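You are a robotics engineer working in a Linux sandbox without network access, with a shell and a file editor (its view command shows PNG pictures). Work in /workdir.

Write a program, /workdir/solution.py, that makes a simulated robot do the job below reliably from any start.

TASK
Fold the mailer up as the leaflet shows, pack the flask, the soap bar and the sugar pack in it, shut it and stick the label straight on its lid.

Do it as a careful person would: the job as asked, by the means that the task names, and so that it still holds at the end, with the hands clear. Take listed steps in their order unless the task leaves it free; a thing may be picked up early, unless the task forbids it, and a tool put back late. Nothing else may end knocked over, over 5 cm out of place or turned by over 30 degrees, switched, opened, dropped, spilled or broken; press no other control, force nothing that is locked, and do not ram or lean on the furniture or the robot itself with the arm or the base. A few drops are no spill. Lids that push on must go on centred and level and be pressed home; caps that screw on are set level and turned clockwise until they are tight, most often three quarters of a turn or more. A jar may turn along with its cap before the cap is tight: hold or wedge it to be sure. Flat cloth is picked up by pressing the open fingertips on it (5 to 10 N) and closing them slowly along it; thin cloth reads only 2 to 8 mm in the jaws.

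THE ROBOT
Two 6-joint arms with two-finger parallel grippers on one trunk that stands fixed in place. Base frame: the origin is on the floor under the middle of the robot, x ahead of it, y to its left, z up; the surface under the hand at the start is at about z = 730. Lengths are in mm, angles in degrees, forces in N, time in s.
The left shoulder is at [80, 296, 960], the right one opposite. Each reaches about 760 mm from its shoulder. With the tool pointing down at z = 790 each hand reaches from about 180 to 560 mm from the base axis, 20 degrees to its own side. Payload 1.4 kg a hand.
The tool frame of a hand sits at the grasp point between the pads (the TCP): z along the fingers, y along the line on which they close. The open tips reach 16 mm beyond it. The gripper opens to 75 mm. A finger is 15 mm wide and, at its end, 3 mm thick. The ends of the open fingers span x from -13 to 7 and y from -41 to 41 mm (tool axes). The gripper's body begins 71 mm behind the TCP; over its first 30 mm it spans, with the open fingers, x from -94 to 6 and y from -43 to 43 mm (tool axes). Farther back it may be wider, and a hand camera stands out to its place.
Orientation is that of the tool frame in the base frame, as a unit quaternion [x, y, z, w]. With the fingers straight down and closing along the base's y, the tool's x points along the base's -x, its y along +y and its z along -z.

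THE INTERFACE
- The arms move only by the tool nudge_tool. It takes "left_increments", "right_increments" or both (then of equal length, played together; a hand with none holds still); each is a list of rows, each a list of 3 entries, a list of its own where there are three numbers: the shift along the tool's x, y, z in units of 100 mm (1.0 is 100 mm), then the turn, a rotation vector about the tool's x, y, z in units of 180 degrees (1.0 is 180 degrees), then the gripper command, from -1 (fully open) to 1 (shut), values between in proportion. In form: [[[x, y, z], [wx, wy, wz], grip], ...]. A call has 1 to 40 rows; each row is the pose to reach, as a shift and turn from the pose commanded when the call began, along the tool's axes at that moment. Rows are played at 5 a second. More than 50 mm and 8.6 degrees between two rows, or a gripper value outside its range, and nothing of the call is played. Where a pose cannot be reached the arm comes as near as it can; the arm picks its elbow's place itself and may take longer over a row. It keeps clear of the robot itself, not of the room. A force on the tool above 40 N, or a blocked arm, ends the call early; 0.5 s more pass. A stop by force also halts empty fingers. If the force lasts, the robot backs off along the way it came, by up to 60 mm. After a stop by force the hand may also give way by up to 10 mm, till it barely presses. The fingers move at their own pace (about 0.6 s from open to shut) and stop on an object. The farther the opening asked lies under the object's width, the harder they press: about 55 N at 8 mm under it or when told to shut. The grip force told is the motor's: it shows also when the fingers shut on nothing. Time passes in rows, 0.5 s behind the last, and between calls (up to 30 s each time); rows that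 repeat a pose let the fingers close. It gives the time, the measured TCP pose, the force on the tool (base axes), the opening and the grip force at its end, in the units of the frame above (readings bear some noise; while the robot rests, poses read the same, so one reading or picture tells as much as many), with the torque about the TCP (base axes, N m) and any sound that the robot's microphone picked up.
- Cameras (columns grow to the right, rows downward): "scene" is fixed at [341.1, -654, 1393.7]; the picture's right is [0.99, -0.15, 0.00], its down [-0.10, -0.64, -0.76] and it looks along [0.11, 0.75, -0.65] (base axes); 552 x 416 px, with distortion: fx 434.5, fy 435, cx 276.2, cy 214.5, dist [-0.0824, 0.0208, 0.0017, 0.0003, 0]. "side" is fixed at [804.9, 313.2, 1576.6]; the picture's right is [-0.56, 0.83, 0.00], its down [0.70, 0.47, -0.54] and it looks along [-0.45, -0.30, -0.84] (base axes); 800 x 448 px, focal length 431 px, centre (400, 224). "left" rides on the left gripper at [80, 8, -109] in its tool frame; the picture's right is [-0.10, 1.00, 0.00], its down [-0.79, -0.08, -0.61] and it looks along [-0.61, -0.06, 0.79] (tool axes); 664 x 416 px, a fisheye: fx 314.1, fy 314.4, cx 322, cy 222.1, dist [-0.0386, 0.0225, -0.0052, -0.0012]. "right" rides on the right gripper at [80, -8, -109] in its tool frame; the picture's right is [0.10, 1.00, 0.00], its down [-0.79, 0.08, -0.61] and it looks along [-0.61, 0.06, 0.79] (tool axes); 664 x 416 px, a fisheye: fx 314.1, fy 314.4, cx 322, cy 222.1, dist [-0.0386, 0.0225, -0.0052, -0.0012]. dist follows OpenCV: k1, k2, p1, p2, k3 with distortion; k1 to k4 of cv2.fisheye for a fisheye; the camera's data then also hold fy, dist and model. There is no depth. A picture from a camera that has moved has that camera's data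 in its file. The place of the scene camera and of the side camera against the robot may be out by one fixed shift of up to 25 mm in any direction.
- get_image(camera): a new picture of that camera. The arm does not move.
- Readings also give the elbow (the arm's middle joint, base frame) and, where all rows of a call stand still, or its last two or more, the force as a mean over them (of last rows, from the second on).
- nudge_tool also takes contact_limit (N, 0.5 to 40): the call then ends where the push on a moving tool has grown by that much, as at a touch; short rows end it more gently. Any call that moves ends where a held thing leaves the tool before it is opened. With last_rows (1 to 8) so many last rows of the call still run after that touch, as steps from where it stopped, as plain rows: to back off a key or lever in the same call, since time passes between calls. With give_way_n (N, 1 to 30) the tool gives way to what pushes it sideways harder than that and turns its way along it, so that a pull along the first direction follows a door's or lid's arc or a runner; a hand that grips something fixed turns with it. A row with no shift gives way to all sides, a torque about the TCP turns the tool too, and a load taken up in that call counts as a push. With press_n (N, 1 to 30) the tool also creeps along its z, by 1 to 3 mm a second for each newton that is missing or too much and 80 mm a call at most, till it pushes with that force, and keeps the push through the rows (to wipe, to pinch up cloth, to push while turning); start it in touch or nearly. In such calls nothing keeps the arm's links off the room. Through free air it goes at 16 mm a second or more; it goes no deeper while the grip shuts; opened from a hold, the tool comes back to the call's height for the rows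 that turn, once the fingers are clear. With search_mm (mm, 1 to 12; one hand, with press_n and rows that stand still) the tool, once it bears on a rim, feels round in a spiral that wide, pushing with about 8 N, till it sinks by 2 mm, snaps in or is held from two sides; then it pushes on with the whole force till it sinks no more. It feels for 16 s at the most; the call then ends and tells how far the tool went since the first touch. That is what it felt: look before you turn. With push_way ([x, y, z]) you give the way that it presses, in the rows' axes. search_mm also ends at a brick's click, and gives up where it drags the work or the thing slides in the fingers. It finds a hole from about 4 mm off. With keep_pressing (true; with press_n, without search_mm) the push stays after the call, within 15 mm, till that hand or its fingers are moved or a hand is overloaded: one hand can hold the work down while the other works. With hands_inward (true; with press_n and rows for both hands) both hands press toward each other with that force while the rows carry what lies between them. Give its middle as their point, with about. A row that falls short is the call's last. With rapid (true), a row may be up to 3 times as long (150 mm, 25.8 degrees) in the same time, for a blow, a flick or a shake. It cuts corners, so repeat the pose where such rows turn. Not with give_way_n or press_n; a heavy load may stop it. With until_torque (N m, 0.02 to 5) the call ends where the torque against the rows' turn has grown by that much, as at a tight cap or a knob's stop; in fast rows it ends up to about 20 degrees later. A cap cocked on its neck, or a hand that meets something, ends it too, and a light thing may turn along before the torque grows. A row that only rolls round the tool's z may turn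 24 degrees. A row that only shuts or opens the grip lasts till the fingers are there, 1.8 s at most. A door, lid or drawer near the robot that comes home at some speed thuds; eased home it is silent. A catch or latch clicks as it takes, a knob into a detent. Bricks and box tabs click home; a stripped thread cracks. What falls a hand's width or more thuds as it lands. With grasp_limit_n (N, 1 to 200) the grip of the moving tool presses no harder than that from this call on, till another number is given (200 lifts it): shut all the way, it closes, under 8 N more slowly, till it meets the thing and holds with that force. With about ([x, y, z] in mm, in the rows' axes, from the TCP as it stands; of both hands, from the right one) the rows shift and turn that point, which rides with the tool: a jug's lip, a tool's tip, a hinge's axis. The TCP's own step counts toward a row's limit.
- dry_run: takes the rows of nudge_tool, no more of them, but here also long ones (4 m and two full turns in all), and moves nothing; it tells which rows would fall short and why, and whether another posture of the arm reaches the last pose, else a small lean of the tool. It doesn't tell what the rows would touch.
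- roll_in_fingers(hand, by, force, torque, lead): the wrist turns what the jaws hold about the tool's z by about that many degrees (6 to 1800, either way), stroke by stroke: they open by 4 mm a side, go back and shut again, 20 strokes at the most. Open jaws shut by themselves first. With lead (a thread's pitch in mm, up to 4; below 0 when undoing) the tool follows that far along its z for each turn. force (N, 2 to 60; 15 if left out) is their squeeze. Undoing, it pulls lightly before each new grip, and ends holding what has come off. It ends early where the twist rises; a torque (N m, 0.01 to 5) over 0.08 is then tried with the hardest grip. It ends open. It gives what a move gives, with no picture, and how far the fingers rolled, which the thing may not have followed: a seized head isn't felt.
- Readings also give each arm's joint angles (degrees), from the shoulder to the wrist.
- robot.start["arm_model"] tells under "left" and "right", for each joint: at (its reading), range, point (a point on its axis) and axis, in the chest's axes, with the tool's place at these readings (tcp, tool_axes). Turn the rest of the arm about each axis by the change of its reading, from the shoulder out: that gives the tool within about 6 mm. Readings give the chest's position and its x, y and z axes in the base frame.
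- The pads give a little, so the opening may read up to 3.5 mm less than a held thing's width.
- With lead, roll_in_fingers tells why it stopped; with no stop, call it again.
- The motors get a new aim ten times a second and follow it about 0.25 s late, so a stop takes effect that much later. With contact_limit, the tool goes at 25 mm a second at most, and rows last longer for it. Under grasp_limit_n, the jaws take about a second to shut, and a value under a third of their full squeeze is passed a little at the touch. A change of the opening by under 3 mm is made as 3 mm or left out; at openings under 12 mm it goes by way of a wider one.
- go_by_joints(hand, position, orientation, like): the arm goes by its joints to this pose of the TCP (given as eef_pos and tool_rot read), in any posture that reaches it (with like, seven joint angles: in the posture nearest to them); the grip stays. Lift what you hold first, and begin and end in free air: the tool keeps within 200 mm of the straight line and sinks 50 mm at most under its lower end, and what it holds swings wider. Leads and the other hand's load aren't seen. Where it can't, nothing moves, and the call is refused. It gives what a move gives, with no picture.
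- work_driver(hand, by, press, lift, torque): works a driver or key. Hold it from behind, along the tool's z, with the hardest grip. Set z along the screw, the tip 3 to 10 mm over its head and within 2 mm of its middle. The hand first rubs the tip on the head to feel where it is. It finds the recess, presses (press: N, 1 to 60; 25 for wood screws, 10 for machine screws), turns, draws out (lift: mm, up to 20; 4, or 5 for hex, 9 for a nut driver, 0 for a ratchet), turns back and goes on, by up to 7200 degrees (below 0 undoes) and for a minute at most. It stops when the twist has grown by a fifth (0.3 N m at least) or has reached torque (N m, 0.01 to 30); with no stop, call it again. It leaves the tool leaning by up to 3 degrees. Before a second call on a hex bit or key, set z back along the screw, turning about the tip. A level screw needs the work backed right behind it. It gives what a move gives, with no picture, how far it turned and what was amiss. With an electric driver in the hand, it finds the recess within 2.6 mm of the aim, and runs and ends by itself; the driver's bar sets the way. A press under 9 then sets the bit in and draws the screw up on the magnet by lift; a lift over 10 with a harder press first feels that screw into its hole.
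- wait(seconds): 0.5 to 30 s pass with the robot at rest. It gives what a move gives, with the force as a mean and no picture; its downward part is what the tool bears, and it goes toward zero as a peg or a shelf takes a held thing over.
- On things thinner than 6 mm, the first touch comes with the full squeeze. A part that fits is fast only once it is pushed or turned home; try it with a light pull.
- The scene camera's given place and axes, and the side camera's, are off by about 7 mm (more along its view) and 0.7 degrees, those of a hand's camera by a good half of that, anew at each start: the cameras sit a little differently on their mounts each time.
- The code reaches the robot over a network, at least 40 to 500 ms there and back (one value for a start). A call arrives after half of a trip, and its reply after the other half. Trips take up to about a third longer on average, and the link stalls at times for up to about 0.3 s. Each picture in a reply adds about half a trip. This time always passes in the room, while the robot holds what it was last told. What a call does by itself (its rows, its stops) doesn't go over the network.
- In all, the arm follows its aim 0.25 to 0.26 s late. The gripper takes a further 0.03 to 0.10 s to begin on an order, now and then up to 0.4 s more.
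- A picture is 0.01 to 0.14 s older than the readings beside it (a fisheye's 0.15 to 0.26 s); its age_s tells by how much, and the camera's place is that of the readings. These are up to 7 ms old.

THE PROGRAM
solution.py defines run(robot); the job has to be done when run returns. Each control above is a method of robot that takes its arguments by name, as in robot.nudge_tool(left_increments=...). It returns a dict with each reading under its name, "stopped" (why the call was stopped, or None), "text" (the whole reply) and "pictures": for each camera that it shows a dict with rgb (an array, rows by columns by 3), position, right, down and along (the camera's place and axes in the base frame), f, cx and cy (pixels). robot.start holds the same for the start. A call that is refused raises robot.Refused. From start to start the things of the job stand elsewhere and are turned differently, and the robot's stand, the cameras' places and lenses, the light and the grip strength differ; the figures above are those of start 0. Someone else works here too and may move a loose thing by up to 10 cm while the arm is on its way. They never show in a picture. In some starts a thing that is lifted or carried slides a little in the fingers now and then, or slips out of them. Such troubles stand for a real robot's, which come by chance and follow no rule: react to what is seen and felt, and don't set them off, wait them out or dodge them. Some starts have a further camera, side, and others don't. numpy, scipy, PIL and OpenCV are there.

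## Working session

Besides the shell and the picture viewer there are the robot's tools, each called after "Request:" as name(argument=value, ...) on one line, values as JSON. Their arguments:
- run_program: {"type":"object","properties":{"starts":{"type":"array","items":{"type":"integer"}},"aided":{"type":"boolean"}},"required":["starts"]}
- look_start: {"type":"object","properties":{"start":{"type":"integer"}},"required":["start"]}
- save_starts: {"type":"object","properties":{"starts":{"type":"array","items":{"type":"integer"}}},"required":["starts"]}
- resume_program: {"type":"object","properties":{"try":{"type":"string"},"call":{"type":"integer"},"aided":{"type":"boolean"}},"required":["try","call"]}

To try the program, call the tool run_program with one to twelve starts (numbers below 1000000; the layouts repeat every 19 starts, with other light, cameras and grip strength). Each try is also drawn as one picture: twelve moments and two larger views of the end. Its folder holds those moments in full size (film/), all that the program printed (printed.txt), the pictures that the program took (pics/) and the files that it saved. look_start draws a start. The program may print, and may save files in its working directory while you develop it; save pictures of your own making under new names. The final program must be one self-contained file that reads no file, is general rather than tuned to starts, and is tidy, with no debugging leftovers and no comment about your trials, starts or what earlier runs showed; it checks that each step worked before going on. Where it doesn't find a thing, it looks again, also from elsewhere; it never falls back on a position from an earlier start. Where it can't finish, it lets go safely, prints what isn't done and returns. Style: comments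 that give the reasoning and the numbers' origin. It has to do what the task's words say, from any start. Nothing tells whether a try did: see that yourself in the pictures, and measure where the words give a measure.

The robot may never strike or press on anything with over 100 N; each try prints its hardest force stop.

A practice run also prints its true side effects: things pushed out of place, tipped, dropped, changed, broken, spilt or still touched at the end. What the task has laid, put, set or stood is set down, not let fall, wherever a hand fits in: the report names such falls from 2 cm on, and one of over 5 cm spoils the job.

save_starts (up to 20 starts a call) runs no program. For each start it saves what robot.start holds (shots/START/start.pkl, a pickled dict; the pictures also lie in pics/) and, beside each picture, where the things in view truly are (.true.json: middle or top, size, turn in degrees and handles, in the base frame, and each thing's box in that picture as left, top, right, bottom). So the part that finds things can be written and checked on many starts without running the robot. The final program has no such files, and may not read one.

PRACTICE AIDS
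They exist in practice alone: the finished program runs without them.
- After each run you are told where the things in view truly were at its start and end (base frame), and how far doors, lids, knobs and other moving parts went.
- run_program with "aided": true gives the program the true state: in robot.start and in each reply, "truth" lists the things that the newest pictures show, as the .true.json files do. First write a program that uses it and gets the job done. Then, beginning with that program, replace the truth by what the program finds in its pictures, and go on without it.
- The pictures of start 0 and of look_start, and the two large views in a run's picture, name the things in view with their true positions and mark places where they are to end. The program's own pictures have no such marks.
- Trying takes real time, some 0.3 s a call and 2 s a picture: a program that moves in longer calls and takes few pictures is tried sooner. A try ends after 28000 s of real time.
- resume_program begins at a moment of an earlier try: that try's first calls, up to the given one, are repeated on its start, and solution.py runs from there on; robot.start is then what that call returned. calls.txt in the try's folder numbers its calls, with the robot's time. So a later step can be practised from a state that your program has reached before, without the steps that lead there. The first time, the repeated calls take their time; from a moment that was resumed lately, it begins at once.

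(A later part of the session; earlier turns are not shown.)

Request:
run_program(starts=[12])

```text
start 12: the program ran to its end; ended at 150 s after 78 calls; force stops 0; side effects: none; picture: runs/006_start12/film.png
truly, at the start (base frame, mm): mailer middle [333.0, 29.0, 731.0], turned -96.0 degrees; flask middle [311.0, 352.0, 740.0], turned 73.0 degrees; mailer inside top [337.0, 28.0, 733.0], turned -96.0 degrees; soap bar middle [614.0, 364.0, 740.0], turned 105.0 degrees; sugar pack middle [465.0, 290.0, 740.0], turned -25.0 degrees; label middle [519.0, -341.0, 805.0], turned -88.0 degrees; mailer left inner wall middle [355.0, 231.0, 731.0], turned to 0.0 degrees (shut 90.0, open 0.0); mailer right front ear middle [231.0, -87.0, 731.0], turned to -0.0 degrees (shut 90.0, open 0.0); mailer right outer wall middle [318.0, -106.0, 731.0], turned to -0.0 degrees (shut 90.0, open 0.0); mailer front wall middle [243.0, 38.0, 731.0], turned to 0.0 degrees (shut 90.0, open 0.0); mailer left wall top middle [351.0, 197.0, 731.0], turned to 0.0 degrees (shut 90.0, open 0.0); mailer right wall top middle [315.0, -140.0, 731.0], turned to 0.0 degrees (shut 90.0, open 0.0); mailer right inner wall middle [311.0, -174.0, 731.0], turned to 0.0 degrees (shut 90.0, open 0.0); mailer left outer wall middle [347.0, 163.0, 731.0], turned to -0.0 degrees (shut 90.0, open 0.0); mailer right back ear middle [408.0, -106.0, 731.0], turned to 0.0 degrees (shut 90.0, open 0.0); mailer back wall middle [423.0, 19.0, 731.0], turned to -0.0 degrees (shut 90.0, open 0.0)
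truly, at the end (base frame, mm): mailer middle [333.0, 29.0, 731.0], turned -96.0 degrees; flask middle [311.0, 352.0, 740.0], turned 73.0 degrees; mailer inside top [337.0, 28.0, 733.0], turned -96.0 degrees; soap bar middle [614.0, 364.0, 740.0], turned 105.0 degrees; sugar pack middle [465.0, 290.0, 740.0], turned -25.0 degrees; label middle [519.0, -341.0, 805.0], turned -88.0 degrees; mailer right inner wall middle [311.0, -174.0, 731.0], turned to 0.0 degrees (shut 90.0, open 0.0); mailer right wall top middle [315.0, -140.0, 731.0], turned to 0.0 degrees (shut 90.0, open 0.0); mailer left outer wall middle [347.0, 163.0, 731.0], turned to -0.0 degrees (shut 90.0, open 0.0); mailer left wall top middle [351.0, 197.0, 731.0], turned to 0.0 degrees (shut 90.0, open 0.0); mailer right outer wall middle [318.0, -106.0, 731.0], turned to -0.0 degrees (shut 90.0, open 0.0); mailer left front ear middle [258.0, 163.0, 731.0], turned to -0.0 degrees (shut 90.0, open 0.0); mailer left inner wall middle [355.0, 231.0, 731.0], turned to 0.0 degrees (shut 90.0, open 0.0); mailer right back ear middle [408.0, -106.0, 731.0], turned to 0.0 degrees (shut 90.0, open 0.0); mailer left back ear middle [435.0, 144.0, 731.0], turned to 0.0 degrees (shut 90.0, open 0.0); mailer right front ear middle [231.0, -87.0, 731.0], turned to -0.0 degrees (shut 90.0, open 0.0)
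truly, parts that move: mailer left inner wall turns from 90 (shut) to 0 (open) degrees: 0 at the start, 0 to 0 on the way, 0 at the end; mailer right front ear turns from 90 (shut) to 0 (open) degrees: -0 at the start, -0 to -0 on the way, -0 at the end; mailer right outer wall turns from 90 (shut) to 0 (open) degrees: -0 at the start, -0 to -0 on the way, -0 at the end; mailer front wall turns from 90 (shut) to 0 (open) degrees: 0 at the start, 0 to 0 on the way, 0 at the end; mailer left wall top turns from 90 (shut) to 0 (open) degrees: 0 at the start, 0 to 0 on the way, 0 at the end; mailer right wall top turns from 90 (shut) to 0 (open) degrees: 0 at the start, 0 to 0 on the way, 0 at the end; mailer right inner wall turns from 90 (shut) to 0 (open) degrees: 0 at the start, 0 to 0 on the way, 0 at the end; mailer left outer wall turns from 90 (shut) to 0 (open) degrees: -0 at the start, -0 to -0 on the way, -0 at the end
```

```bash
cd /workdir/runs/006_start12; head -12 log.txt | cut -c1-250; tail -n +13 log.txt | awk '!/ODD/' | awk 'NR%2==0 || /wait|ramp/' | sed 's/  */ /g' | cut -c1-120
```

```text
[1] right hand would fall short: row 1 (row 1: the arm would meet the robot's body; short by 627.0 mm and 0.0 degrees; no clear posture reaches the last pose from here)
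[2] gbj [ 0.39 -0.04  0.33 -3.1  -0.2  -4.21]
[3] wait [ 0.39 -0.04  0.33 -0.6  -0.2  -0.51]
[4] left hand would fall short: row 1 (row 1: the arm would meet the robot's body; short by 659.0 mm and 0.0 degrees; no clear posture reaches the last pose from here)
[5] gbj [-0.55  0.67  0.55 -2.12  0.2   1.16]
[6] wait [-0.55  0.67  0.55 -0.82  0.2   0.46]
[7] 0.4 [-0.35  0.37  0.65 -0.32  0.5   0.76] [ 0.59 -0.34  0.73 -0.2   0.1  -0.11]
[8] 0.4 [-0.25 -0.03  0.85 -0.02  0.6   0.76] [ 0.49 -0.74  0.53  0.1   0.5   0.29]
[9] 0.4 [-0.05 -0.43  1.15  0.38  0.8   0.76] [ 0.49 -1.14  0.53  0.5   0.6   0.59]
[10] 0.4 [ 0.05 -0.83  0.75  0.68  0.9   0.76] [ 0.49 -1.54  0.73  0.7   0.7   0.59]
[11] 0.4 [ 0.15 -1.13  0.95  0.68  0.7   0.76] [ 0.49 -1.84  0.83  0.5   0.8   0.69]
[12] 0.4 [ 0.35 -1.33  0.35  0.98  0.8   0.96] [ 0.59 -1.54  0.73  0.8   0.8   0.69]
[14] 0.4 [ 0.45 -1.23 0.25 0.98 0.8 0.56] [ 0.49 -1.34 0.53 0.8 0.7 0.69]
[16] 0.4 [ 0.45 -1.33 0.65 0.78 1. 0.76] [ 0.59 -1.64 0.63 0.8 0.9 0.99]
[18] 0.4 [ 0.15 -1.53 0.95 0.58 0.6 0.46] [ 0.59 -1.64 0.53 0.8 0.6 0.59]
[20] 0.4 [ 0.25 -1.73 1.25 0.68 0.9 0.66] [ 0.69 -1.64 0.73 0.8 0.9 0.79]
[21] wait [ 0.25 -1.73 1.25 0.58 0.8 0.56] [ 0.69 -1.64 0.73 0.8 0.9 0.69]
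[22] wait [ 0.25 -1.73 1.15 0.58 0.8 0.56] [ 0.69 -1.64 0.73 0.8 0.9 0.69]
[24] -0.4 [-0.05 -1.03 0.45 -0.12 0.1 -0.14] [ 0.29 -0.84 0.03 0.1 0.1 -0.01]
[26] -0.4 [-0.25 -0.23 -0.25 -0.72 -0.5 -0.64] [-0.01 -0.14 -0.77 -0.4 -0.5 -0.81]
[28] -0.4 [-0.45 0.47 -1.05 -0.62 -0.7 -0.54] [-0.21 0.66 -0.77 -1. -0.9 -0.71]
[30] -0.4 [-0.45 0.87 -1.05 -0.92 -0.7 -0.74] [-0.41 1.06 -0.57 -1.2 -0.7 -0.61]
[32] -0.4 [-0.55 1.27 -1.55 -0.52 -1. -0.94] [-0.61 0.96 -0.77 -0.9 -1. -0.91]
[34] -0.4 [-0.45 0.97 -1.15 -0.92 -0.8 -0.64] [-0.41 1.16 -0.97 -0.5 -0.7 -0.51]
[36] -0.4 [-0.55 1.17 -1.15 -0.72 -0.9 -0.84] [-0.21 1.06 -0.87 -0.9 -0.6 -0.61]
[38] -0.4 [-0.55 1.17 -1.25 -0.62 -0.9 -0.74] [-0.41 1.46 -1.47 -0.5 -0.8 -0.61]
[40] -0.4 [-0.35 1.27 -1.35 -0.82 -0.9 -0.44] [-0.21 1.56 -1.17 -0.8 -0.7 -0.71]
[42] -0.4 [-0.45 1.27 -1.15 -0.92 -0.9 -0.64] [-0.41 1.36 -0.87 -0.8 -0.8 -0.51]
[43] wait [-0.45 1.17 -1.05 -0.82 -0.9 -0.54] [-0.41 1.36 -0.87 -0.7 -0.7 -0.41]
[44] wait [-0.45 1.17 -1.05 -0.82 -0.9 -0.54] [-0.41 1.36 -0.87 -0.7 -0.7 -0.41]
[46] 0.4 [-0.15 0.47 -0.35 -0.02 -0.2 0.16] [-0.01 0.56 -0.17 0.1 -0. 0.29]
[48] 0.4 [ 0.15 -0.33 0.45 0.58 0.5 0.66] [ 0.19 -0.24 0.33 0.8 0.6 0.89]
[50] 0.4 [ 0.45 -1.03 0.45 0.88 0.9 1.16] [ 0.49 -1.04 0.63 0.9 0.8 0.79]
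[52] 0.4 [ 0.35 -1.43 0.65 0.88 0.6 0.66] [ 0.49 -1.54 0.33 0.9 0.6 0.59]
[54] 0.4 [ 0.35 -1.43 0.85 0.68 0.6 0.46] [ 0.29 -1.24 0.33 1. 0.6 0.69]
[56] 0.4 [ 0.45 -1.63 1.05 0.48 0.7 0.86] [ 0.49 -1.24 0.43 0.7 0.7 0.79]
[58] 0.4 [ 0.65 -1.83 1.25 0.38 0.9 0.76] [ 0.49 -1.34 0.63 0.8 0.7 0.59]
[60] 0.4 [ 0.35 -1.63 0.85 0.78 0.7 0.66] [ 0.49 -1.64 0.83 0.8 0.7 0.59]
[61] wait [ 0.35 -1.63 0.85 0.68 0.6 0.66] [ 0.39 -1.64 0.83 0.7 0.5 0.39]
[62] wait [ 0.35 -1.63 0.85 0.68 0.6 0.66] [ 0.39 -1.64 0.83 0.7 0.5 0.39]
[63] ramp -0.2 [-0.65 0.97 -0.55 -1.22 -0.8 -0.94] [-0.61 1.06 -0.97 -0.5 -0.7 -0.71]
[64] wait [-0.65 0.97 -0.55 -1.22 -0.7 -0.94] [-0.51 1.06 -0.97 -0.4 -0.6 -0.61]
[65] ramp 0.2 [ 0.45 -1.53 0.95 0.68 0.9 0.76] [ 0.39 -1.84 1.03 0.6 0.7 0.59]
[66] wait [ 0.45 -1.53 0.95 0.68 0.9 0.76] [ 0.39 -1.84 1.03 0.5 0.6 0.49]
[67] ramp -0.5 [-0.65 1.27 -1.35 -0.82 -1. -0.74] [-0.61 1.36 -1.37 -0.6 -1. -0.81]
[68] wait [-0.35 1.17 -1.35 -0.72 -0.5 -0.44] [-0.61 1.26 -1.27 -0.6 -0.8 -0.71]
[69] ramp 0.5 [ 0.65 -1.33 1.05 0.48 1. 0.86] [ 0.59 -1.44 0.73 0.8 0.9 0.69]
[70] wait [ 0.65 -1.33 1.05 0.48 1. 0.76] [ 0.59 -1.44 0.63 0.8 0.9 0.59]
[71] ramp -1 [-0.35 1.37 -1.65 -0.32 -0.9 -0.84] [-0.51 1.06 -0.87 -0.8 -0.9 -0.91]
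[72] wait [-0.35 1.27 -1.45 -0.32 -0.9 -0.64] [-0.41 1.06 -0.97 -0.4 -0.7 -0.71]
[73] ramp 1 [ 0.55 -1.53 0.65 0.98 1. 1.06] [ 0.59 -1.54 0.73 0.9 0.9 0.99]
[74] wait [ 0.55 -1.53 0.65 0.88 0.9 0.86] [ 0.59 -1.54 0.73 0.7 0.7 0.69]
[75] ramp -2.5 [-0.2 1.27 -1.15 -1.22 -1.5 -1.14] [-0.66 0.86 -0.57 -1.3 -1.5 -1.41]
[76] wait [-0.2 1.27 -1.05 -0.82 -0.9 -0.64] [-0.66 0.86 -0.57 -0.9 -0.9 -0.71]
[77] ramp 2.5 [ 0.65 -1.43 0.75 1.18 1.4 1.46] [ 0.19 -1.24 0.73 1. 1.2 0.99]
[78] wait [ 0.65 -1.33 0.65 0.88 0.9 0.96] [ 0.19 -1.24 0.63 0.7 0.6 0.49]
```

```bash
cd /workdir
python3 - <<'E'
import re
s=open('/workdir/src/arm.py').read()
s=s.replace("np.array([[0.3, 1.15, 0.9, 0.8, 0.75, 0.85]] * 2)","np.array([[0.45, 1.55, 1.05, 0.75, 0.78, 0.7], [0.45, 1.25, 0.75, 0.75, 0.78, 0.7]])")
open('/workdir/src/arm.py','w').write(s)
s=open('/workdir/src/track.py').read()
s=s.replace('''class Tracker:''','''CARD_COLOUR = np.array([190, 161, 117], np.float32)      # lit card, after white balance


def balance(picture, pts):
    """White-balance a picture on the card, which is expected at most of these points."""
    uv, ok = picture.project(pts)
    colours = cv2.blur(picture.rgb, (3, 3))[uv[ok, 1].astype(int), uv[ok, 0].astype(int)] + 1.0
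    warmth = np.log(colours[:, 0] / colours[:, 2])
    # Whatever the cast, card is this warm; table and hands are 0.4 colder than the card.
    colours = colours[(warmth > 0.2) & (warmth < 0.75) & (colours[:, 1] > 50)]
    gains = np.ones(3)
    if len(colours) > 20:
        colours = colours[colours[:, 1] >= np.median(colours[:, 1])]
        gains = CARD_COLOUR / np.median(colours, 0)
    picture.colour = picture.rgb * gains.astype(np.float32)


class Tracker:''')
s=s.replace("profiles(picture.rgb.astype(np.float32), uv","profiles(picture.colour, uv")
s=s.replace("(np.roll(warmth, 5, 1) > 0.2) & (np.roll(warmth, -4, 1) < 0.17)","(np.roll(warmth, 5, 1) > 0.16) & (np.roll(warmth, -4, 1) < 0.14)")
s=s.replace('''        mailer = self.block['mailer']
        H = np.vstack''','''        picture.T = C
        T = np.array(list(panel_poses(self.M, self.angles).values()))[EDGE_PANEL]
        balance(picture, np.einsum('nij,nj->ni', T[:, :3, :2], EDGE_AT - 20 * EDGE_OUT) + T[:, :3, 3])
        mailer = self.block['mailer']
        H = np.vstack''')
open('/workdir/src/track.py','w').write(s)
s=open('/workdir/src/bot.py').read()
s=s.replace('''    def picture(self''','''    def anchor(self, hand, T):
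        """Go to a pose by the joints: after this the robot's command is known exactly."""
        arm = self.arms[hand]
        q = arm.solve(T, arm.q)[0]
        told = arm.read_pose(q)
        self.robot.go_by_joints(hand=hand, position=told[:3, 3].tolist(),
                                orientation=Rotation.from_matrix(told[:3, :3]).as_quat().tolist())
        arm.told = arm.goal = q
        self.read(self.robot.wait(seconds=0.5))

    def picture(self''')
open('/workdir/src/bot.py','w').write(s)
E
cat > exp/common.py <<'E'

def ori(yaw, pitch=0, side=0, roll=0):
    return rot('z', yaw) @ rot('y', -pitch) @ rot('x', side) @ rot('z', roll) @ DOWN

def report(d, b, h):
    a = b.arms[h]
    d.say(h, 'err', (a.true_pose()[:3,3]-a.true_pose(a.goal,0)[:3,3]).round(1), 'lag', a.told-a.q, 'F', a.force)

def looker(d, b):
    tr = b.tracker
    def look(c, data=None):
        p = b.picture(c, data); tr.observe(c, p); f = getattr(p, 'fit', (0,0,0,np.zeros(6)))
        d.say('look', c, f[0], f[1], round(float(f[2]),1), f[3], tr.x[tr.block['mailer'][[0,1,5]]]); return p
    return look

def calibrate(d, b):
    tr = b.tracker; look = looker(d, b)
    m = d.truth['mailer']; tr.x[tr.block['mailer'][[0,1,5]]] = [*m['centre'][:2], m['yaw']]
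    for c in ('scene', 'side', 'right', 'left'): look(c, d.start['pictures'][c])
    b.anchor('left', pose([300, 400, 960], ori(0)))
    b.anchor('right', pose([300, -200, 940], ori(0)))
    for h, sg in (('right', -1), ('left', 1)):
        for p, o in (([330,sg*80,900],(0,0,0)), ([420,sg*20,830],(10,15,50)), ([300,sg*20,830],(-10,-15,-50)), ([440,sg*120,820],(25,0,0)), ([330,sg*-30,800],(-10,0,0)), ([350,sg*100,850],(0,25,sg*80))):
            az = np.degrees(np.arctan2(p[1]-sg*300, p[0]-60))
            b.go(h, pose(p, ori(az, *o))); look(h)
        b.go(h, pose([300, sg*200, 950], ori(0)), pose([300, sg*380, 950], ori(0)))
    look('scene'); look('side')
E
sed -i "s#s+=open('/workdir/src/dev.py').read()+#s+=open('/workdir/src/dev.py').read()+open('/workdir/exp/common.py').read()+#" tools/build.py
cat > exp/e4.py <<'E'

def experiment(d):
    b = Bot(d); d.bot = b; look = looker(d, b)
    calibrate(d, b); d.mark('cal')
    b.go('left', pose([350, 170, 990], ori(-90, -15)))
    b.go('right', pose([330, -100, 900], ori(45, 40)))
    for opening in (75, 0):
        rolls = (-105,-75,-45,-15,0,15,45,75,90,105)
        for roll in rolls if opening else rolls[::-1]:
            b.go('right', pose([370, 80, 880], ori(50, 65, 0, roll)), opening=opening, hold=5)
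            look('left')
            if abs(roll) < 20: look('right')
E
python3 tools/build.py e4
```

```text
(no output)
```

Request:
run_program(starts=[12], aided=true)

```text
start 12: the program ran to its end; ended at 81 s after 32 calls; force stops 0; side effects: none; picture: runs/007_start12/film.png
truly, at the start (base frame, mm): mailer middle [333.0, 29.0, 731.0], turned -96.0 degrees; flask middle [311.0, 352.0, 740.0], turned 73.0 degrees; mailer inside top [337.0, 28.0, 733.0], turned -96.0 degrees; soap bar middle [614.0, 364.0, 740.0], turned 105.0 degrees; sugar pack middle [465.0, 290.0, 740.0], turned -25.0 degrees; label middle [519.0, -341.0, 805.0], turned -88.0 degrees; mailer left inner wall middle [355.0, 231.0, 731.0], turned to 0.0 degrees (shut 90.0, open 0.0); mailer right front ear middle [231.0, -87.0, 731.0], turned to -0.0 degrees (shut 90.0, open 0.0); mailer right outer wall middle [318.0, -106.0, 731.0], turned to -0.0 degrees (shut 90.0, open 0.0); mailer front wall middle [243.0, 38.0, 731.0], turned to 0.0 degrees (shut 90.0, open 0.0); mailer left wall top middle [351.0, 197.0, 731.0], turned to 0.0 degrees (shut 90.0, open 0.0); mailer right wall top middle [315.0, -140.0, 731.0], turned to 0.0 degrees (shut 90.0, open 0.0); mailer right inner wall middle [311.0, -174.0, 731.0], turned to 0.0 degrees (shut 90.0, open 0.0); mailer left outer wall middle [347.0, 163.0, 731.0], turned to -0.0 degrees (shut 90.0, open 0.0); mailer right back ear middle [408.0, -106.0, 731.0], turned to 0.0 degrees (shut 90.0, open 0.0); mailer back wall middle [423.0, 19.0, 731.0], turned to -0.0 degrees (shut 90.0, open 0.0)
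truly, at the end (base frame, mm): mailer middle [333.0, 29.0, 731.0], turned -96.0 degrees; flask middle [311.0, 352.0, 740.0], turned 73.0 degrees; mailer inside top [337.0, 28.0, 733.0], turned -96.0 degrees; soap bar middle [614.0, 364.0, 740.0], turned 105.0 degrees; sugar pack middle [465.0, 290.0, 740.0], turned -25.0 degrees; label middle [519.0, -341.0, 805.0], turned -88.0 degrees; mailer left inner wall middle [355.0, 231.0, 731.0], turned to 0.0 degrees (shut 90.0, open 0.0); mailer left wall top middle [351.0, 197.0, 731.0], turned to 0.0 degrees (shut 90.0, open 0.0); mailer right inner wall middle [311.0, -174.0, 731.0], turned to 0.0 degrees (shut 90.0, open 0.0); mailer left front ear middle [258.0, 163.0, 731.0], turned to -0.0 degrees (shut 90.0, open 0.0); mailer left outer wall middle [347.0, 163.0, 731.0], turned to -0.0 degrees (shut 90.0, open 0.0); mailer right wall top middle [315.0, -140.0, 731.0], turned to 0.0 degrees (shut 90.0, open 0.0); label feeder middle [578.0, -338.0, 767.0], turned -88.0 degrees; mailer left back ear middle [435.0, 144.0, 731.0], turned to 0.0 degrees (shut 90.0, open 0.0); mailer right outer wall middle [318.0, -106.0, 731.0], turned to -0.0 degrees (shut 90.0, open 0.0); mailer right back ear middle [408.0, -106.0, 731.0], turned to 0.0 degrees (shut 90.0, open 0.0)
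truly, parts that move: mailer left inner wall turns from 90 (shut) to 0 (open) degrees: 0 at the start, 0 to 0 on the way, 0 at the end; mailer right front ear turns from 90 (shut) to 0 (open) degrees: -0 at the start, -0 to -0 on the way, -0 at the end; mailer right outer wall turns from 90 (shut) to 0 (open) degrees: -0 at the start, -0 to -0 on the way, -0 at the end; mailer front wall turns from 90 (shut) to 0 (open) degrees: 0 at the start, 0 to 0 on the way, 0 at the end; mailer left wall top turns from 90 (shut) to 0 (open) degrees: 0 at the start, 0 to 0 on the way, 0 at the end; mailer right wall top turns from 90 (shut) to 0 (open) degrees: 0 at the start, 0 to 0 on the way, 0 at the end; mailer right inner wall turns from 90 (shut) to 0 (open) degrees: 0 at the start, 0 to 0 on the way, 0 at the end; mailer left outer wall turns from 90 (shut) to 0 (open) degrees: -0 at the start, -0 to -0 on the way, -0 at the end
~~~~^^^
  File "solution.py", line 703, in experiment
    b.go('left', pose([350, 170, 990], ori(-90, -15)))
    ~~~~^^^^^^^^^^^^^^^^^^^^^^^^^^^^^^^^^^^^^^^^^^^^^^
  File "solution.py", line 611, in go
    return self.move({hand: path}, {} if opening is None else {hand: opening}, **options)
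           ~~~~~~~~~^^^^^^^^^^^^^^^^^^^^^^^^^^^^^^^^^^^^^^^^^^^^^^^^^^^^^^^^^^^^^^^^^^^^^
  File "solution.py", line 599, in move
    raise Failure(f'the {hand} hand cannot reach {T[:3, 3].round()} {q.round()}')
<run_path>.Failure: the left hand cannot reach [342. 203. 984.] [ 32.  20.  84.  86. 102. -44.]
```

```bash
cd /workdir; grep look runs/007_start12/log.txt | cut -c1-140; cat > tools/mock.py <<'E'
"""kinematic dry run of solution.py: prints reach failures"""
import os,sys,pickle,glob,numpy as np
os.makedirs('/tmp/mock',exist_ok=True); os.chdir('/tmp/mock')
g={'__name__':'sol'}; exec(compile(open('/workdir/solution.py').read(),'solution.py','exec'),g)
st=pickle.load(open(f'/workdir/shots/{sys.argv[1] if len(sys.argv)>1 else 12}/start.pkl','rb'))
st['truth']=[t for f in glob.glob(f'/workdir/shots/{sys.argv[1] if len(sys.argv)>1 else 12}/pics/*.true.json') for t in __import__('json').load(open(f))['things']]
class R:
    start=st; Refused=Exception
    def reply(s):
        r={k:v for k,v in st.items() if k not in('pictures','arm_model')}; r['text']=''
        for h,a in s.d.bot.arms.items():
            r[h+'_joint angles']=np.insert(a.goal,2,0); r[h+'_grip_width']=a.opening
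        return r
    def nudge_tool(s,**k):
        for h in('left','right'):
            rows=k.get(h+'_increments')
            if rows:
                v=np.array([[0]*6]+[np.r_[np.array(r[0])*100,np.array(r[1])*180] for r in rows])
                m=np.max([g['gap'](g['twist'](a),g['twist'](b)) for a,b in zip(v,v[1:])],0)
                if m[0]>50 or m[1]>8.6: print('ROW TOO LONG',m)
        return s.reply()
    def wait(s,**k): return s.reply()
    def go_by_joints(s,**k): return s.reply()
    def get_image(s,camera): return dict(text='',stopped=None,pictures={camera:st['pictures'][camera]})
g['Tracker'].observe=lambda s,n,p,*a,**k:(setattr(p,'fit',(999,999,0,np.zeros(6))),999)[1]
g['MOCK']=True
r=R(); d=g['Dev'](r); r.d=d
try: g['experiment'](d); print('mock ok, calls',d.n-g['N0'])
except Exception:
    import traceback; t=traceback.format_exc().split('\n'); print('\n'.join([l for l in t if '~' not in l and '^' not in l][-8:]))
E
python3 - <<'E'
s=open('/workdir/exp/e4.py').read()
s=s.replace("b = Bot(d); d.bot = b; look","b = d.restore(); look").replace("    calibrate(d, b); d.mark('cal')\n","").replace("[350, 170, 990], ori(-90, -15)","[370, 170, 960], ori(-90, 0)").replace("[370, 80, 880]","[370, 150, 850]")
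open('/workdir/exp/e4.py','w').write(s)
E
python3 tools/build.py e4 7 cal; python3 tools/mock.py
```

```text
[0] look scene 421 433 0.5 [ 0.29 -3.57 -4.37  0.42  0.08 -0.08] [331.17  30.86 -95.58]
[0] look side 316 467 0.3 [-1.34  1.3  -4.64 -0.04 -0.15  0.03] [335.99  33.66 -95.73]
[0] look right 393 510 1.3 [ 2.74  3.83 -0.32  1.01  1.49  3.02] [334.64  35.46 -95.69]
[0] look left 281 363 2.8 [ 7.66 -2.18 -0.13 -3.36  0.36 -1.46] [339.94  31.27 -95.9 ]
[6] look right 336 492 1.4 [-0.54  0.81  1.73 -0.09  0.02  0.23] [339.82  31.1  -95.91]
[8] look right 289 386 7.8 [ 2.34  3.95  1.01  0.55  0.61 -0.08] [339.51  34.11 -95.99]
[10] look right 347 477 2.5 [-0.03  0.66  1.53  0.24 -0.24  0.12] [339.13  34.13 -95.97]
[12] look right 256 344 3.6 [-0.29 -1.37  0.52 -0.41  0.01  0.23] [339.04  34.09 -95.98]
[14] look right 237 411 0.5 [-0.09  0.24 -0.38  0.09  0.04 -0.  ] [338.92  33.83 -95.98]
[16] look right 292 409 1.9 [ 0.06 -0.95 -0.87  0.14  0.1  -0.04] [338.79  33.5  -95.97]
[19] look left 332 455 3.6 [-3.64  0.28  4.74  0.12 -0.07  0.05] [341.63  32.16 -96.08]
[21] look left 260 318 2.6 [1.01 1.13 0.28 0.63 0.45 0.13] [341.73  32.12 -96.09]
[23] look left 190 247 2.1 [-0.27 -0.13  0.01  0.39  0.14 -0.21] [341.82  31.99 -96.09]
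[25] look left 230 340 10.6 [-1.69 -1.25  0.18 -0.24 -0.17  0.08] [342.17  31.97 -96.13]
[27] look left 255 385 11.7 [-1.55  0.99 -2.54 -0.26  0.01  0.37] [341.72  31.76 -96.13]
[29] look left 249 289 7.8 [ 0.67 -0.44 -1.19  0.13 -0.35 -0.02] [341.76  31.91 -96.12]
[31] look scene 335 433 0.1 [-0.5  -0.44 -0.19 -0.02  0.02 -0.03] [341.8   31.96 -96.11]
[32] look side 276 467 0.1 [-0.02 -0.13  0.06 -0.01 -0.   -0.02] [341.79  31.96 -96.11]
resume 007_start12 call 32
mock ok, calls 48
```

Request:
resume_program(try="007_start12", call=32, aided=true)

```text
start 12: the program ran to its end; ended at 149 s after 48 calls; force stops 0; side effects: none; picture: runs/008_start12/film.png
truly, at the start (base frame, mm): mailer middle [333.0, 29.0, 731.0], turned -96.0 degrees; flask middle [311.0, 352.0, 740.0], turned 73.0 degrees; mailer inside top [337.0, 28.0, 733.0], turned -96.0 degrees; soap bar middle [614.0, 364.0, 740.0], turned 105.0 degrees; sugar pack middle [465.0, 290.0, 740.0], turned -25.0 degrees; label middle [519.0, -341.0, 805.0], turned -88.0 degrees; mailer left inner wall middle [355.0, 231.0, 731.0], turned to 0.0 degrees (shut 90.0, open 0.0); mailer right front ear middle [231.0, -87.0, 731.0], turned to -0.0 degrees (shut 90.0, open 0.0); mailer right outer wall middle [318.0, -106.0, 731.0], turned to -0.0 degrees (shut 90.0, open 0.0); mailer front wall middle [243.0, 38.0, 731.0], turned to 0.0 degrees (shut 90.0, open 0.0); mailer left wall top middle [351.0, 197.0, 731.0], turned to 0.0 degrees (shut 90.0, open 0.0); mailer right wall top middle [315.0, -140.0, 731.0], turned to 0.0 degrees (shut 90.0, open 0.0); mailer right inner wall middle [311.0, -174.0, 731.0], turned to 0.0 degrees (shut 90.0, open 0.0); mailer left outer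 wall middle [347.0, 163.0, 731.0], turned to -0.0 degrees (shut 90.0, open 0.0); mailer right back ear middle [408.0, -106.0, 731.0], turned to 0.0 degrees (shut 90.0, open 0.0); mailer back wall middle [423.0, 19.0, 731.0], turned to -0.0 degrees (shut 90.0, open 0.0)
truly, at the end (base frame, mm): mailer middle [333.0, 29.0, 731.0], turned -96.0 degrees; flask middle [311.0, 352.0, 740.0], turned 73.0 degrees; mailer inside top [337.0, 28.0, 733.0], turned -96.0 degrees; soap bar middle [614.0, 364.0, 740.0], turned 105.0 degrees; sugar pack middle [465.0, 290.0, 740.0], turned -25.0 degrees; label middle [519.0, -341.0, 805.0], turned -88.0 degrees; mailer back wall middle [423.0, 19.0, 731.0], turned to -0.0 degrees (shut 90.0, open 0.0); mailer left back ear middle [435.0, 144.0, 731.0], turned to 0.0 degrees (shut 90.0, open 0.0); mailer left outer wall middle [347.0, 163.0, 731.0], turned to -0.0 degrees (shut 90.0, open 0.0); mailer left lid wing middle [524.0, 124.0, 731.0], turned to 0.0 degrees (shut 90.0, open 0.0); mailer lid middle [511.0, 9.0, 731.0], turned to -0.0 degrees (shut 90.0, open 0.0); mailer left wall top middle [351.0, 197.0, 731.0], turned to 0.0 degrees (shut 90.0, open 0.0); mailer left inner wall middle [355.0, 231.0, 731.0], turned to 0.0 degrees (shut 90.0, open 0.0); mailer left front ear middle [258.0, 163.0, 731.0], turned to -0.0 degrees (shut 90.0, open 0.0); mailer front wall middle [243.0, 38.0, 731.0], turned to 0.0 degrees (shut 90.0, open 0.0); mailer right back ear middle [408.0, -106.0, 731.0], turned to 0.0 degrees (shut 90.0, open 0.0)
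truly, parts that move: mailer left inner wall turns from 90 (shut) to 0 (open) degrees: 0 at the start, 0 to 0 on the way, 0 at the end; mailer right front ear turns from 90 (shut) to 0 (open) degrees: -0 at the start, -0 to -0 on the way, -0 at the end; mailer right outer wall turns from 90 (shut) to 0 (open) degrees: -0 at the start, -0 to -0 on the way, -0 at the end; mailer front wall turns from 90 (shut) to 0 (open) degrees: 0 at the start, 0 to 0 on the way, 0 at the end; mailer left wall top turns from 90 (shut) to 0 (open) degrees: 0 at the start, 0 to 0 on the way, 0 at the end; mailer right wall top turns from 90 (shut) to 0 (open) degrees: 0 at the start, 0 to 0 on the way, 0 at the end; mailer right inner wall turns from 90 (shut) to 0 (open) degrees: 0 at the start, 0 to 0 on the way, 0 at the end; mailer left outer wall turns from 90 (shut) to 0 (open) degrees: -0 at the start, -0 to -0 on the way, -0 at the end
```

```bash
cd /workdir; grep -c ODD runs/008_start12/log.txt; cat >> tools/lib.py <<'E'
def bot_from(run,mark):
    def build(o):
        if isinstance(o,tuple) and len(o)==3 and isinstance(o[0],str) and o[0]=='OBJ':
            x=object.__new__(globals()[o[1]]); x.__dict__.update({k:build(v) for k,v in o[2].items()}); return x
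        if isinstance(o,dict): return {k:build(v) for k,v in o.items()}
        return o
    b=build(pickle.load(open(glob.glob(f'/workdir/runs/{run:03d}_*/mark_{mark}.pkl')[0],'rb'))[1]); b.tracker.arms=b.arms; return b
def set_state(b,ex):
    b.tracker.x=ex['x'].copy()
    for h in HANDS:
        a=b.arms[h]; a.q=ex[h]['q']; a.way=ex[h]['way']; a.errors=ex['x'][b.tracker.block[h]]
E
python3 - <<'E'
import sys; sys.path.insert(0,'/workdir/tools')
from lib import *
L=log(8); b=bot_from(7,'cal'); ims=[]
for i,(n,k,r,ex) in enumerate(L):
    if n=='get_image' and k['camera']=='left':
        ims.append(r['pictures']['left']['rgb'][::-1,::-1][100:,110:580])
save(sheet([ims[i] for i in (0,1,2,4,6,7,8,10,11,13,15,18)],4))
E
```

```text
0
```

View /workdir/v/a.png

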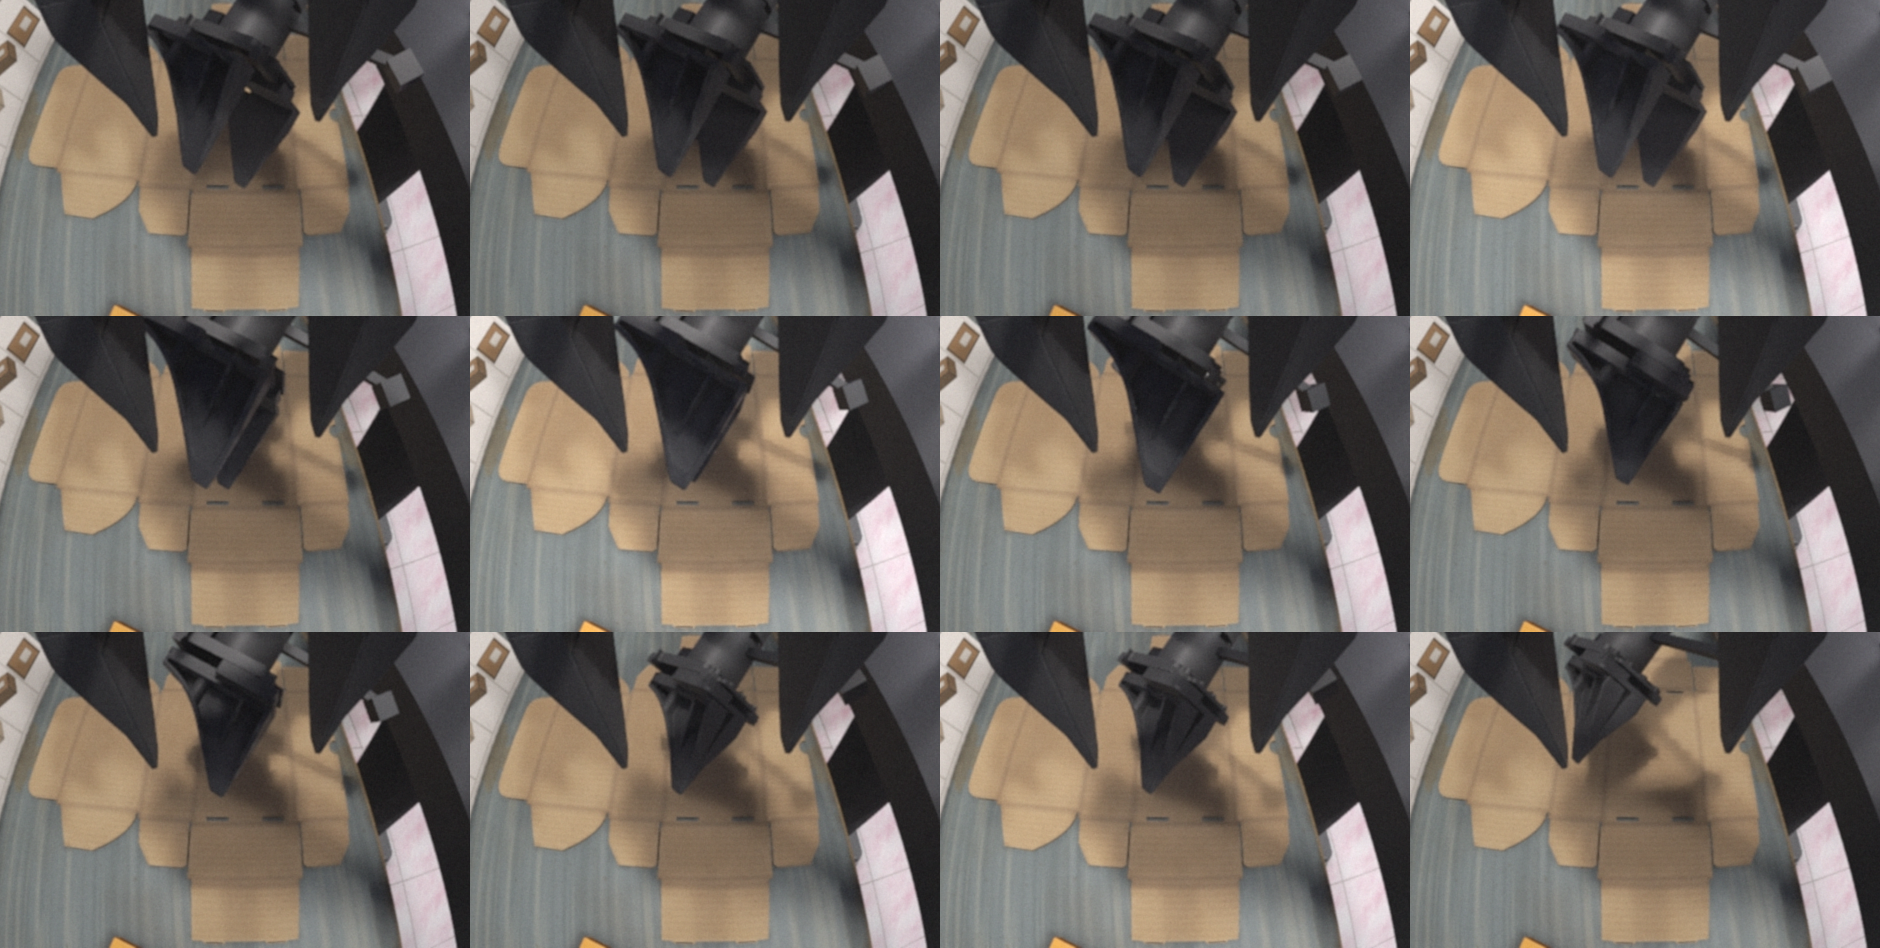

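```bash
cd /workdir; python3 - <<'E'
import sys; sys.path.insert(0,'/workdir/tools')
from lib import *
L=log(8)
for i,(n,k,r,ex) in enumerate(L):
    if n=='nudge_tool' and i<16:
        print(i,ex['right']['goal'],r['right_joint angles'],r['stopped'],[l for l in r['text'].split('\n')[16:] if not l.startswith('chest')])
E
```

```text
1 [-14.52   5.38 106.57  69.65  93.45 -16.29] [-15.0, 5.8, 0.0, 106.8, 69.6, 93.5, -16.7] None ['right_grip_force: 0.0', 'right_joint angles: [-15.0, 5.8, 0.0, 106.8, 69.6, 93.5, -16.7]', 'right_elbow: [105.1, -312.2, 1223.0]', "left joints allow a turn about the tool's z of: [50.0, -190.0]"]
2 [ 36.13  -6.72 136.37  11.56  86.78  -8.13] [36.4, -5.9, 0.0, 136.2, 11.5, 87.0, -8.0] None ['right_grip_force: 0.0', 'right_joint angles: [36.4, -5.9, 0.0, 136.2, 11.5, 87.0, -8.0]', 'right_elbow: [54.0, -304.2, 1223.0]', "right joints allow a turn about the tool's z of: [130.0, -110.0]"]
3 [ 53.22  40.72 122.25 -47.66  95.38 105.56] [53.1, 40.9, 0.0, 122.2, -47.3, 95.4, 105.5] None ['right_grip_force: 0.0', 'right_joint angles: [53.1, 40.9, 0.0, 122.2, -47.3, 95.4, 105.5]', 'right_elbow: [176.0, -146.0, 1159.8]', "right joints allow a turn about the tool's z of: [10.0, -20.0]"]
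5 [ 53.12  38.05 119.7  -42.44  95.31  75.54] [53.0, 40.8, 0.0, 122.2, -47.3, 95.2, 101.5] None ['right_elbow: [176.0, -146.0, 1159.8]', 'right hand out of reach, approached as far as the arm can: row 2 (row 2: the arm would meet the other arm; short by 4.0 mm and 6.0 degrees)', "right joints allow a turn about the tool's z of: [10.0, 0.0]"]
7 [ 54.64  36.15 116.99 -37.8   96.69  46.2 ] [53.0, 40.8, 0.0, 122.2, -47.3, 95.2, 101.3] None ['right_elbow: [176.0, -146.0, 1159.8]', 'right hand out of reach, approached as far as the arm can: row 1 (row 1: the arm would meet the other arm; short by 3.0 mm and 4.0 degrees)', "right joints allow a turn about the tool's z of: [10.0, 0.0]"]
9 [ 57.31  35.38 114.87 -34.83  99.1   17.36] [52.9, 40.8, 0.0, 122.2, -47.3, 95.2, 100.8] None ['right_elbow: [176.0, -146.0, 1159.8]', 'right hand out of reach, approached as far as the arm can: row 1 (row 1: the arm would meet the other arm; short by 0.0 mm and 4.0 degrees)', "right joints allow a turn about the tool's z of: [10.0, 0.0]"]
12 [ 58.92  35.49 114.49 -34.37 100.3    3.17] [52.9, 40.8, 0.0, 122.2, -47.3, 95.2, 100.7] None ['right_elbow: [176.0, -146.0, 1159.8]', 'right hand out of reach, approached as far as the arm can: row 1 (row 1: the arm would meet the other arm; short by 1.0 mm and 5.0 degrees)', "right joints allow a turn about the tool's z of: [10.0, 0.0]"]
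15 [ 60.48  35.84 114.22 -34.37 101.69 -11.15] [52.2, 40.0, 0.0, 122.2, -47.3, 95.1, 93.6] None ['right_elbow: [175.9, -150.0, 1162.0]', 'right hand out of reach, approached as far as the arm can: row 3 (row 3: the arm would meet the other arm; short by 5.0 mm and 4.0 degrees)', "right joints allow a turn about the tool's z of: [20.0, 0.0]"]
```

```bash
cd /workdir; python3 - <<'E'
s=open('/workdir/exp/e4.py').read()
s=s.replace("[370, 170, 960], ori(-90, 0)","[370, 190, 1000], ori(-90, 8)").replace("[370, 150, 850]","[370, 170, 825]").replace("ori(50, 65, 0, roll)","ori(55, 72, 0, roll)").replace("(-105,-75,-45,-15,0,15,45,75,90,105)","(-105,-80,-55,-30,-10,10,30,55,80,105)")
open('/workdir/exp/e4.py','w').write(s)
s=open('/workdir/src/dev.py').read()
s=s.replace("if l.split(':')[0] not in r or 'sound' in l or 'heard' in l]","if not l.startswith(('time', 'left_', 'right_', 'chest', 'taken')) and 'joints allow' not in l]")
open('/workdir/src/dev.py','w').write(s)
E
python3 tools/build.py e4 7 cal; python3 tools/mock.py
```

```text
resume 007_start12 call 32
mock ok, calls 46
```

Request:
resume_program(try="007_start12", call=32)

```text
start 12: the program ran to its end; ended at 173 s after 46 calls; force stops 0; side effects: none; picture: runs/009_start12/film.png
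truly, at the start (base frame, mm): mailer middle [333.0, 29.0, 731.0], turned -96.0 degrees; flask middle [311.0, 352.0, 740.0], turned 73.0 degrees; mailer inside top [337.0, 28.0, 733.0], turned -96.0 degrees; soap bar middle [614.0, 364.0, 740.0], turned 105.0 degrees; sugar pack middle [465.0, 290.0, 740.0], turned -25.0 degrees; label middle [519.0, -341.0, 805.0], turned -88.0 degrees; mailer left inner wall middle [355.0, 231.0, 731.0], turned to 0.0 degrees (shut 90.0, open 0.0); mailer right front ear middle [231.0, -87.0, 731.0], turned to -0.0 degrees (shut 90.0, open 0.0); mailer right outer wall middle [318.0, -106.0, 731.0], turned to -0.0 degrees (shut 90.0, open 0.0); mailer front wall middle [243.0, 38.0, 731.0], turned to 0.0 degrees (shut 90.0, open 0.0); mailer left wall top middle [351.0, 197.0, 731.0], turned to 0.0 degrees (shut 90.0, open 0.0); mailer right wall top middle [315.0, -140.0, 731.0], turned to 0.0 degrees (shut 90.0, open 0.0); mailer right inner wall middle [311.0, -174.0, 731.0], turned to 0.0 degrees (shut 90.0, open 0.0); mailer left outer wall middle [347.0, 163.0, 731.0], turned to -0.0 degrees (shut 90.0, open 0.0); mailer right back ear middle [408.0, -106.0, 731.0], turned to 0.0 degrees (shut 90.0, open 0.0); mailer back wall middle [423.0, 19.0, 731.0], turned to -0.0 degrees (shut 90.0, open 0.0)
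truly, at the end (base frame, mm): mailer middle [333.0, 29.0, 731.0], turned -96.0 degrees; flask middle [311.0, 352.0, 740.0], turned 73.0 degrees; mailer inside top [337.0, 28.0, 733.0], turned -96.0 degrees; soap bar middle [614.0, 364.0, 740.0], turned 105.0 degrees; sugar pack middle [465.0, 290.0, 740.0], turned -25.0 degrees; label middle [519.0, -341.0, 805.0], turned -88.0 degrees; mailer left outer wall middle [347.0, 163.0, 731.0], turned to -0.0 degrees (shut 90.0, open 0.0); mailer left wall top middle [351.0, 197.0, 731.0], turned to 0.0 degrees (shut 90.0, open 0.0); mailer left inner wall middle [355.0, 231.0, 731.0], turned to 0.0 degrees (shut 90.0, open 0.0); mailer left back ear middle [435.0, 144.0, 731.0], turned to 0.0 degrees (shut 90.0, open 0.0); mailer left front ear middle [258.0, 163.0, 731.0], turned to -0.0 degrees (shut 90.0, open 0.0); mailer back wall middle [423.0, 19.0, 731.0], turned to -0.0 degrees (shut 90.0, open 0.0); mailer left lid wing middle [524.0, 124.0, 731.0], turned to 0.0 degrees (shut 90.0, open 0.0); mailer front wall middle [243.0, 38.0, 731.0], turned to 0.0 degrees (shut 90.0, open 0.0); mailer lid middle [511.0, 9.0, 731.0], turned to -0.0 degrees (shut 90.0, open 0.0); mailer right back ear middle [408.0, -106.0, 731.0], turned to 0.0 degrees (shut 90.0, open 0.0)
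truly, parts that move: mailer left inner wall turns from 90 (shut) to 0 (open) degrees: 0 at the start, 0 to 0 on the way, 0 at the end; mailer right front ear turns from 90 (shut) to 0 (open) degrees: -0 at the start, -0 to -0 on the way, -0 at the end; mailer right outer wall turns from 90 (shut) to 0 (open) degrees: -0 at the start, -0 to -0 on the way, -0 at the end; mailer front wall turns from 90 (shut) to 0 (open) degrees: 0 at the start, 0 to 0 on the way, 0 at the end; mailer left wall top turns from 90 (shut) to 0 (open) degrees: 0 at the start, 0 to 0 on the way, 0 at the end; mailer right wall top turns from 90 (shut) to 0 (open) degrees: 0 at the start, 0 to 0 on the way, 0 at the end; mailer right inner wall turns from 90 (shut) to 0 (open) degrees: 0 at the start, 0 to 0 on the way, 0 at the end; mailer left outer wall turns from 90 (shut) to 0 (open) degrees: -0 at the start, -0 to -0 on the way, -0 at the end
```

```bash
cd /workdir; grep ODD runs/009_start12/log.txt | head -3; cat > tools/carve.py <<'E'
import sys; sys.path.insert(0,'/workdir/tools')
from lib import *
L=log(9); b=bot_from(7,'cal'); ims=[]
for i,(n,k,r,ex) in enumerate(L):
    if n=='get_image' and k['camera']=='left':
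        set_state(b,L[-1][3] if 0 else ex); b.tracker.x=L[-1][3]['x'].copy()
        for h in HANDS: b.arms[h].errors=b.tracker.x[b.tracker.block[h]]
        p=b.picture('left',r['pictures']['left']); b.tracker.observe('left',p)
        T=b.arms['right'].true_pose(); e=apply(inv(T),p.T[:3,3])
        # draw on the tool plane that faces the camera best
        A,Z=np.meshgrid(np.arange(-120,100,.5),np.arange(-150,30,.5))
        if abs(e[1])>abs(e[0]): G=np.stack([A,A*0+np.sign(e[1])*b.arms['right'].opening*0,Z],-1); nm='xz'
        else: G=np.stack([A*0,A,Z],-1); nm='yz'
        ims.append((p,T,e,len(ims)<10))
        print(i,e,p.fit[:2])
pickle.dump([(dict(rgb=p.rgb,f=p.f[0],fy=p.f[1],cx=p.c[0],cy=p.c[1],dist=p.dist,model=p.model,position=[0,0,0],right=[1,0,0],down=[0,1,0],along=[0,0,1]),inv(T)@p.T,o) for p,T,e,o in ims],open('v/carve.pkl','wb'))
out=[]
for op in (True,False):
    x,y,z=np.arange(-110,30,1.),np.arange(-80,80,1.),np.arange(-110,26,1.)
    G=np.stack(np.meshgrid(x,y,z,indexing='ij'),-1).astype(np.float32); votes=np.zeros(G.shape[:3])
    for p,T,e,o in ims:
        if o!=op: continue
        f=cv2.GaussianBlur(p.colour,(3,3),0); bg=((f[...,0]-f[...,2])>12)|(f[...,1]>95)
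        uv,ok=p.project(G.reshape(-1,3),inv(T)@p.T); uv=np.clip(uv.round().astype(int),0,p.size-1)
        votes+=(bg[uv[:,1],uv[:,0]]&ok).reshape(votes.shape)
    V=votes<1
    for ax in (1,0):
        im=cv2.resize((255-np.minimum(V.sum(ax).T*6,200)-55*V.any(ax).T).astype(np.uint8),None,fx=3,fy=3,interpolation=0); out.append(np.dstack([im]*3))
    for zz in (16,14,12,8,4,0,-5,-10,-20,-30,-40,-50,-60,-70,-80):
        S=V[:,:,np.argmin(abs(z-zz))]
        if S.any(): print(op,zz,'x',x[S.any(1)][[0,-1]],'y',y[S.any(0)][[0,-1]])
save(np.vstack([sheet(out,4),sheet([cv2.resize(ims[i][0].rgb[::-1,::-1][130:,150:520],(480,371)) for i in (0,4,15,19)],4)]))
E
python3 tools/carve.py
```

```text
[55] ODD None ["right hand out of reach, approached as far as the arm can: row 5 (row 5: the arm would meet the robot's body; short by 2.0 mm and 4.0 degrees)"]
[57] ODD None ["right hand out of reach, approached as far as the arm can: row 1 (row 1: the arm would meet the robot's body; short by 5.0 mm and 1.0 degrees)"]
4 [131.45 259.22  10.42] (325, 466)
6 [  8.82 291.55  12.72] (310, 465)
8 [-115.21  270.55   11.47] (308, 465)
10 [-219.98  195.9    11.02] (303, 465)
12 [-272.67  111.08    9.19] (314, 465)
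15 [-295.38    9.48    9.41] (315, 465)
18 [-280.36  -91.75    9.17] (326, 465)
20 [-214.91 -203.97    8.08] (333, 465)
22 [-108.07 -274.14    6.94] (306, 465)
24 [ -28.47 -294.14    8.54] (311, 466)
26 [ -26.61 -293.53    9.05] (313, 466)
28 [-149.42 -255.39    7.94] (332, 465)
30 [-245.58 -166.86    8.86] (331, 465)
32 [-293.13  -47.47    9.23] (341, 465)
34 [-292.46   55.97    7.96] (342, 465)
37 [-255.74  150.75    6.85] (333, 465)
40 [-188.2   225.      9.49] (313, 465)
42 [-75.86 284.06   8.5 ] (321, 466)
44 [ 50.34 289.67   8.8 ] (334, 465)
46 [172.12 239.02   7.13] (330, 466)
True 12 x [-6.  5.] y [-41.  40.]
True 8 x [-9.  5.] y [-42.  41.]
True 4 x [-14.   6.] y [-43.  42.]
True 0 x [-18.   6.] y [-44.  44.]
True -5 x [-23.   6.] y [-45.  45.]
True -10 x [-27.   6.] y [-47.  47.]
True -20 x [-37.   7.] y [-51.  51.]
True -30 x [-48.   7.] y [-56.  55.]
True -40 x [-62.   6.] y [-61.  60.]
True -50 x [-84.   6.] y [-65.  65.]
True -60 x [-93.   6.] y [-65.  63.]
True -70 x [-94.   0.] y [-60.  56.]
True -80 x [-92.   3.] y [-40.  42.]
False 14 x [-4.  1.] y [0. 1.]
False 12 x [-6.  5.] y [-2.  2.]
False 8 x [-11.   5.] y [-2.  3.]
False 4 x [-14.   5.] y [-3.  3.]
False 0 x [-18.   6.] y [-4.  5.]
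False -5 x [-22.   6.] y [-5.  7.]
False -10 x [-28.   6.] y [-7.  9.]
False -20 x [-38.   7.] y [-11.  13.]
False -30 x [-48.   8.] y [-17.  18.]
False -40 x [-60.   7.] y [-22.  24.]
False -50 x [-82.   8.] y [-25.  27.]
False -60 x [-94.   8.] y [-33.  35.]
False -70 x [-94.   8.] y [-41.  37.]
False -80 x [-89.   3.] y [-39.  42.]
```

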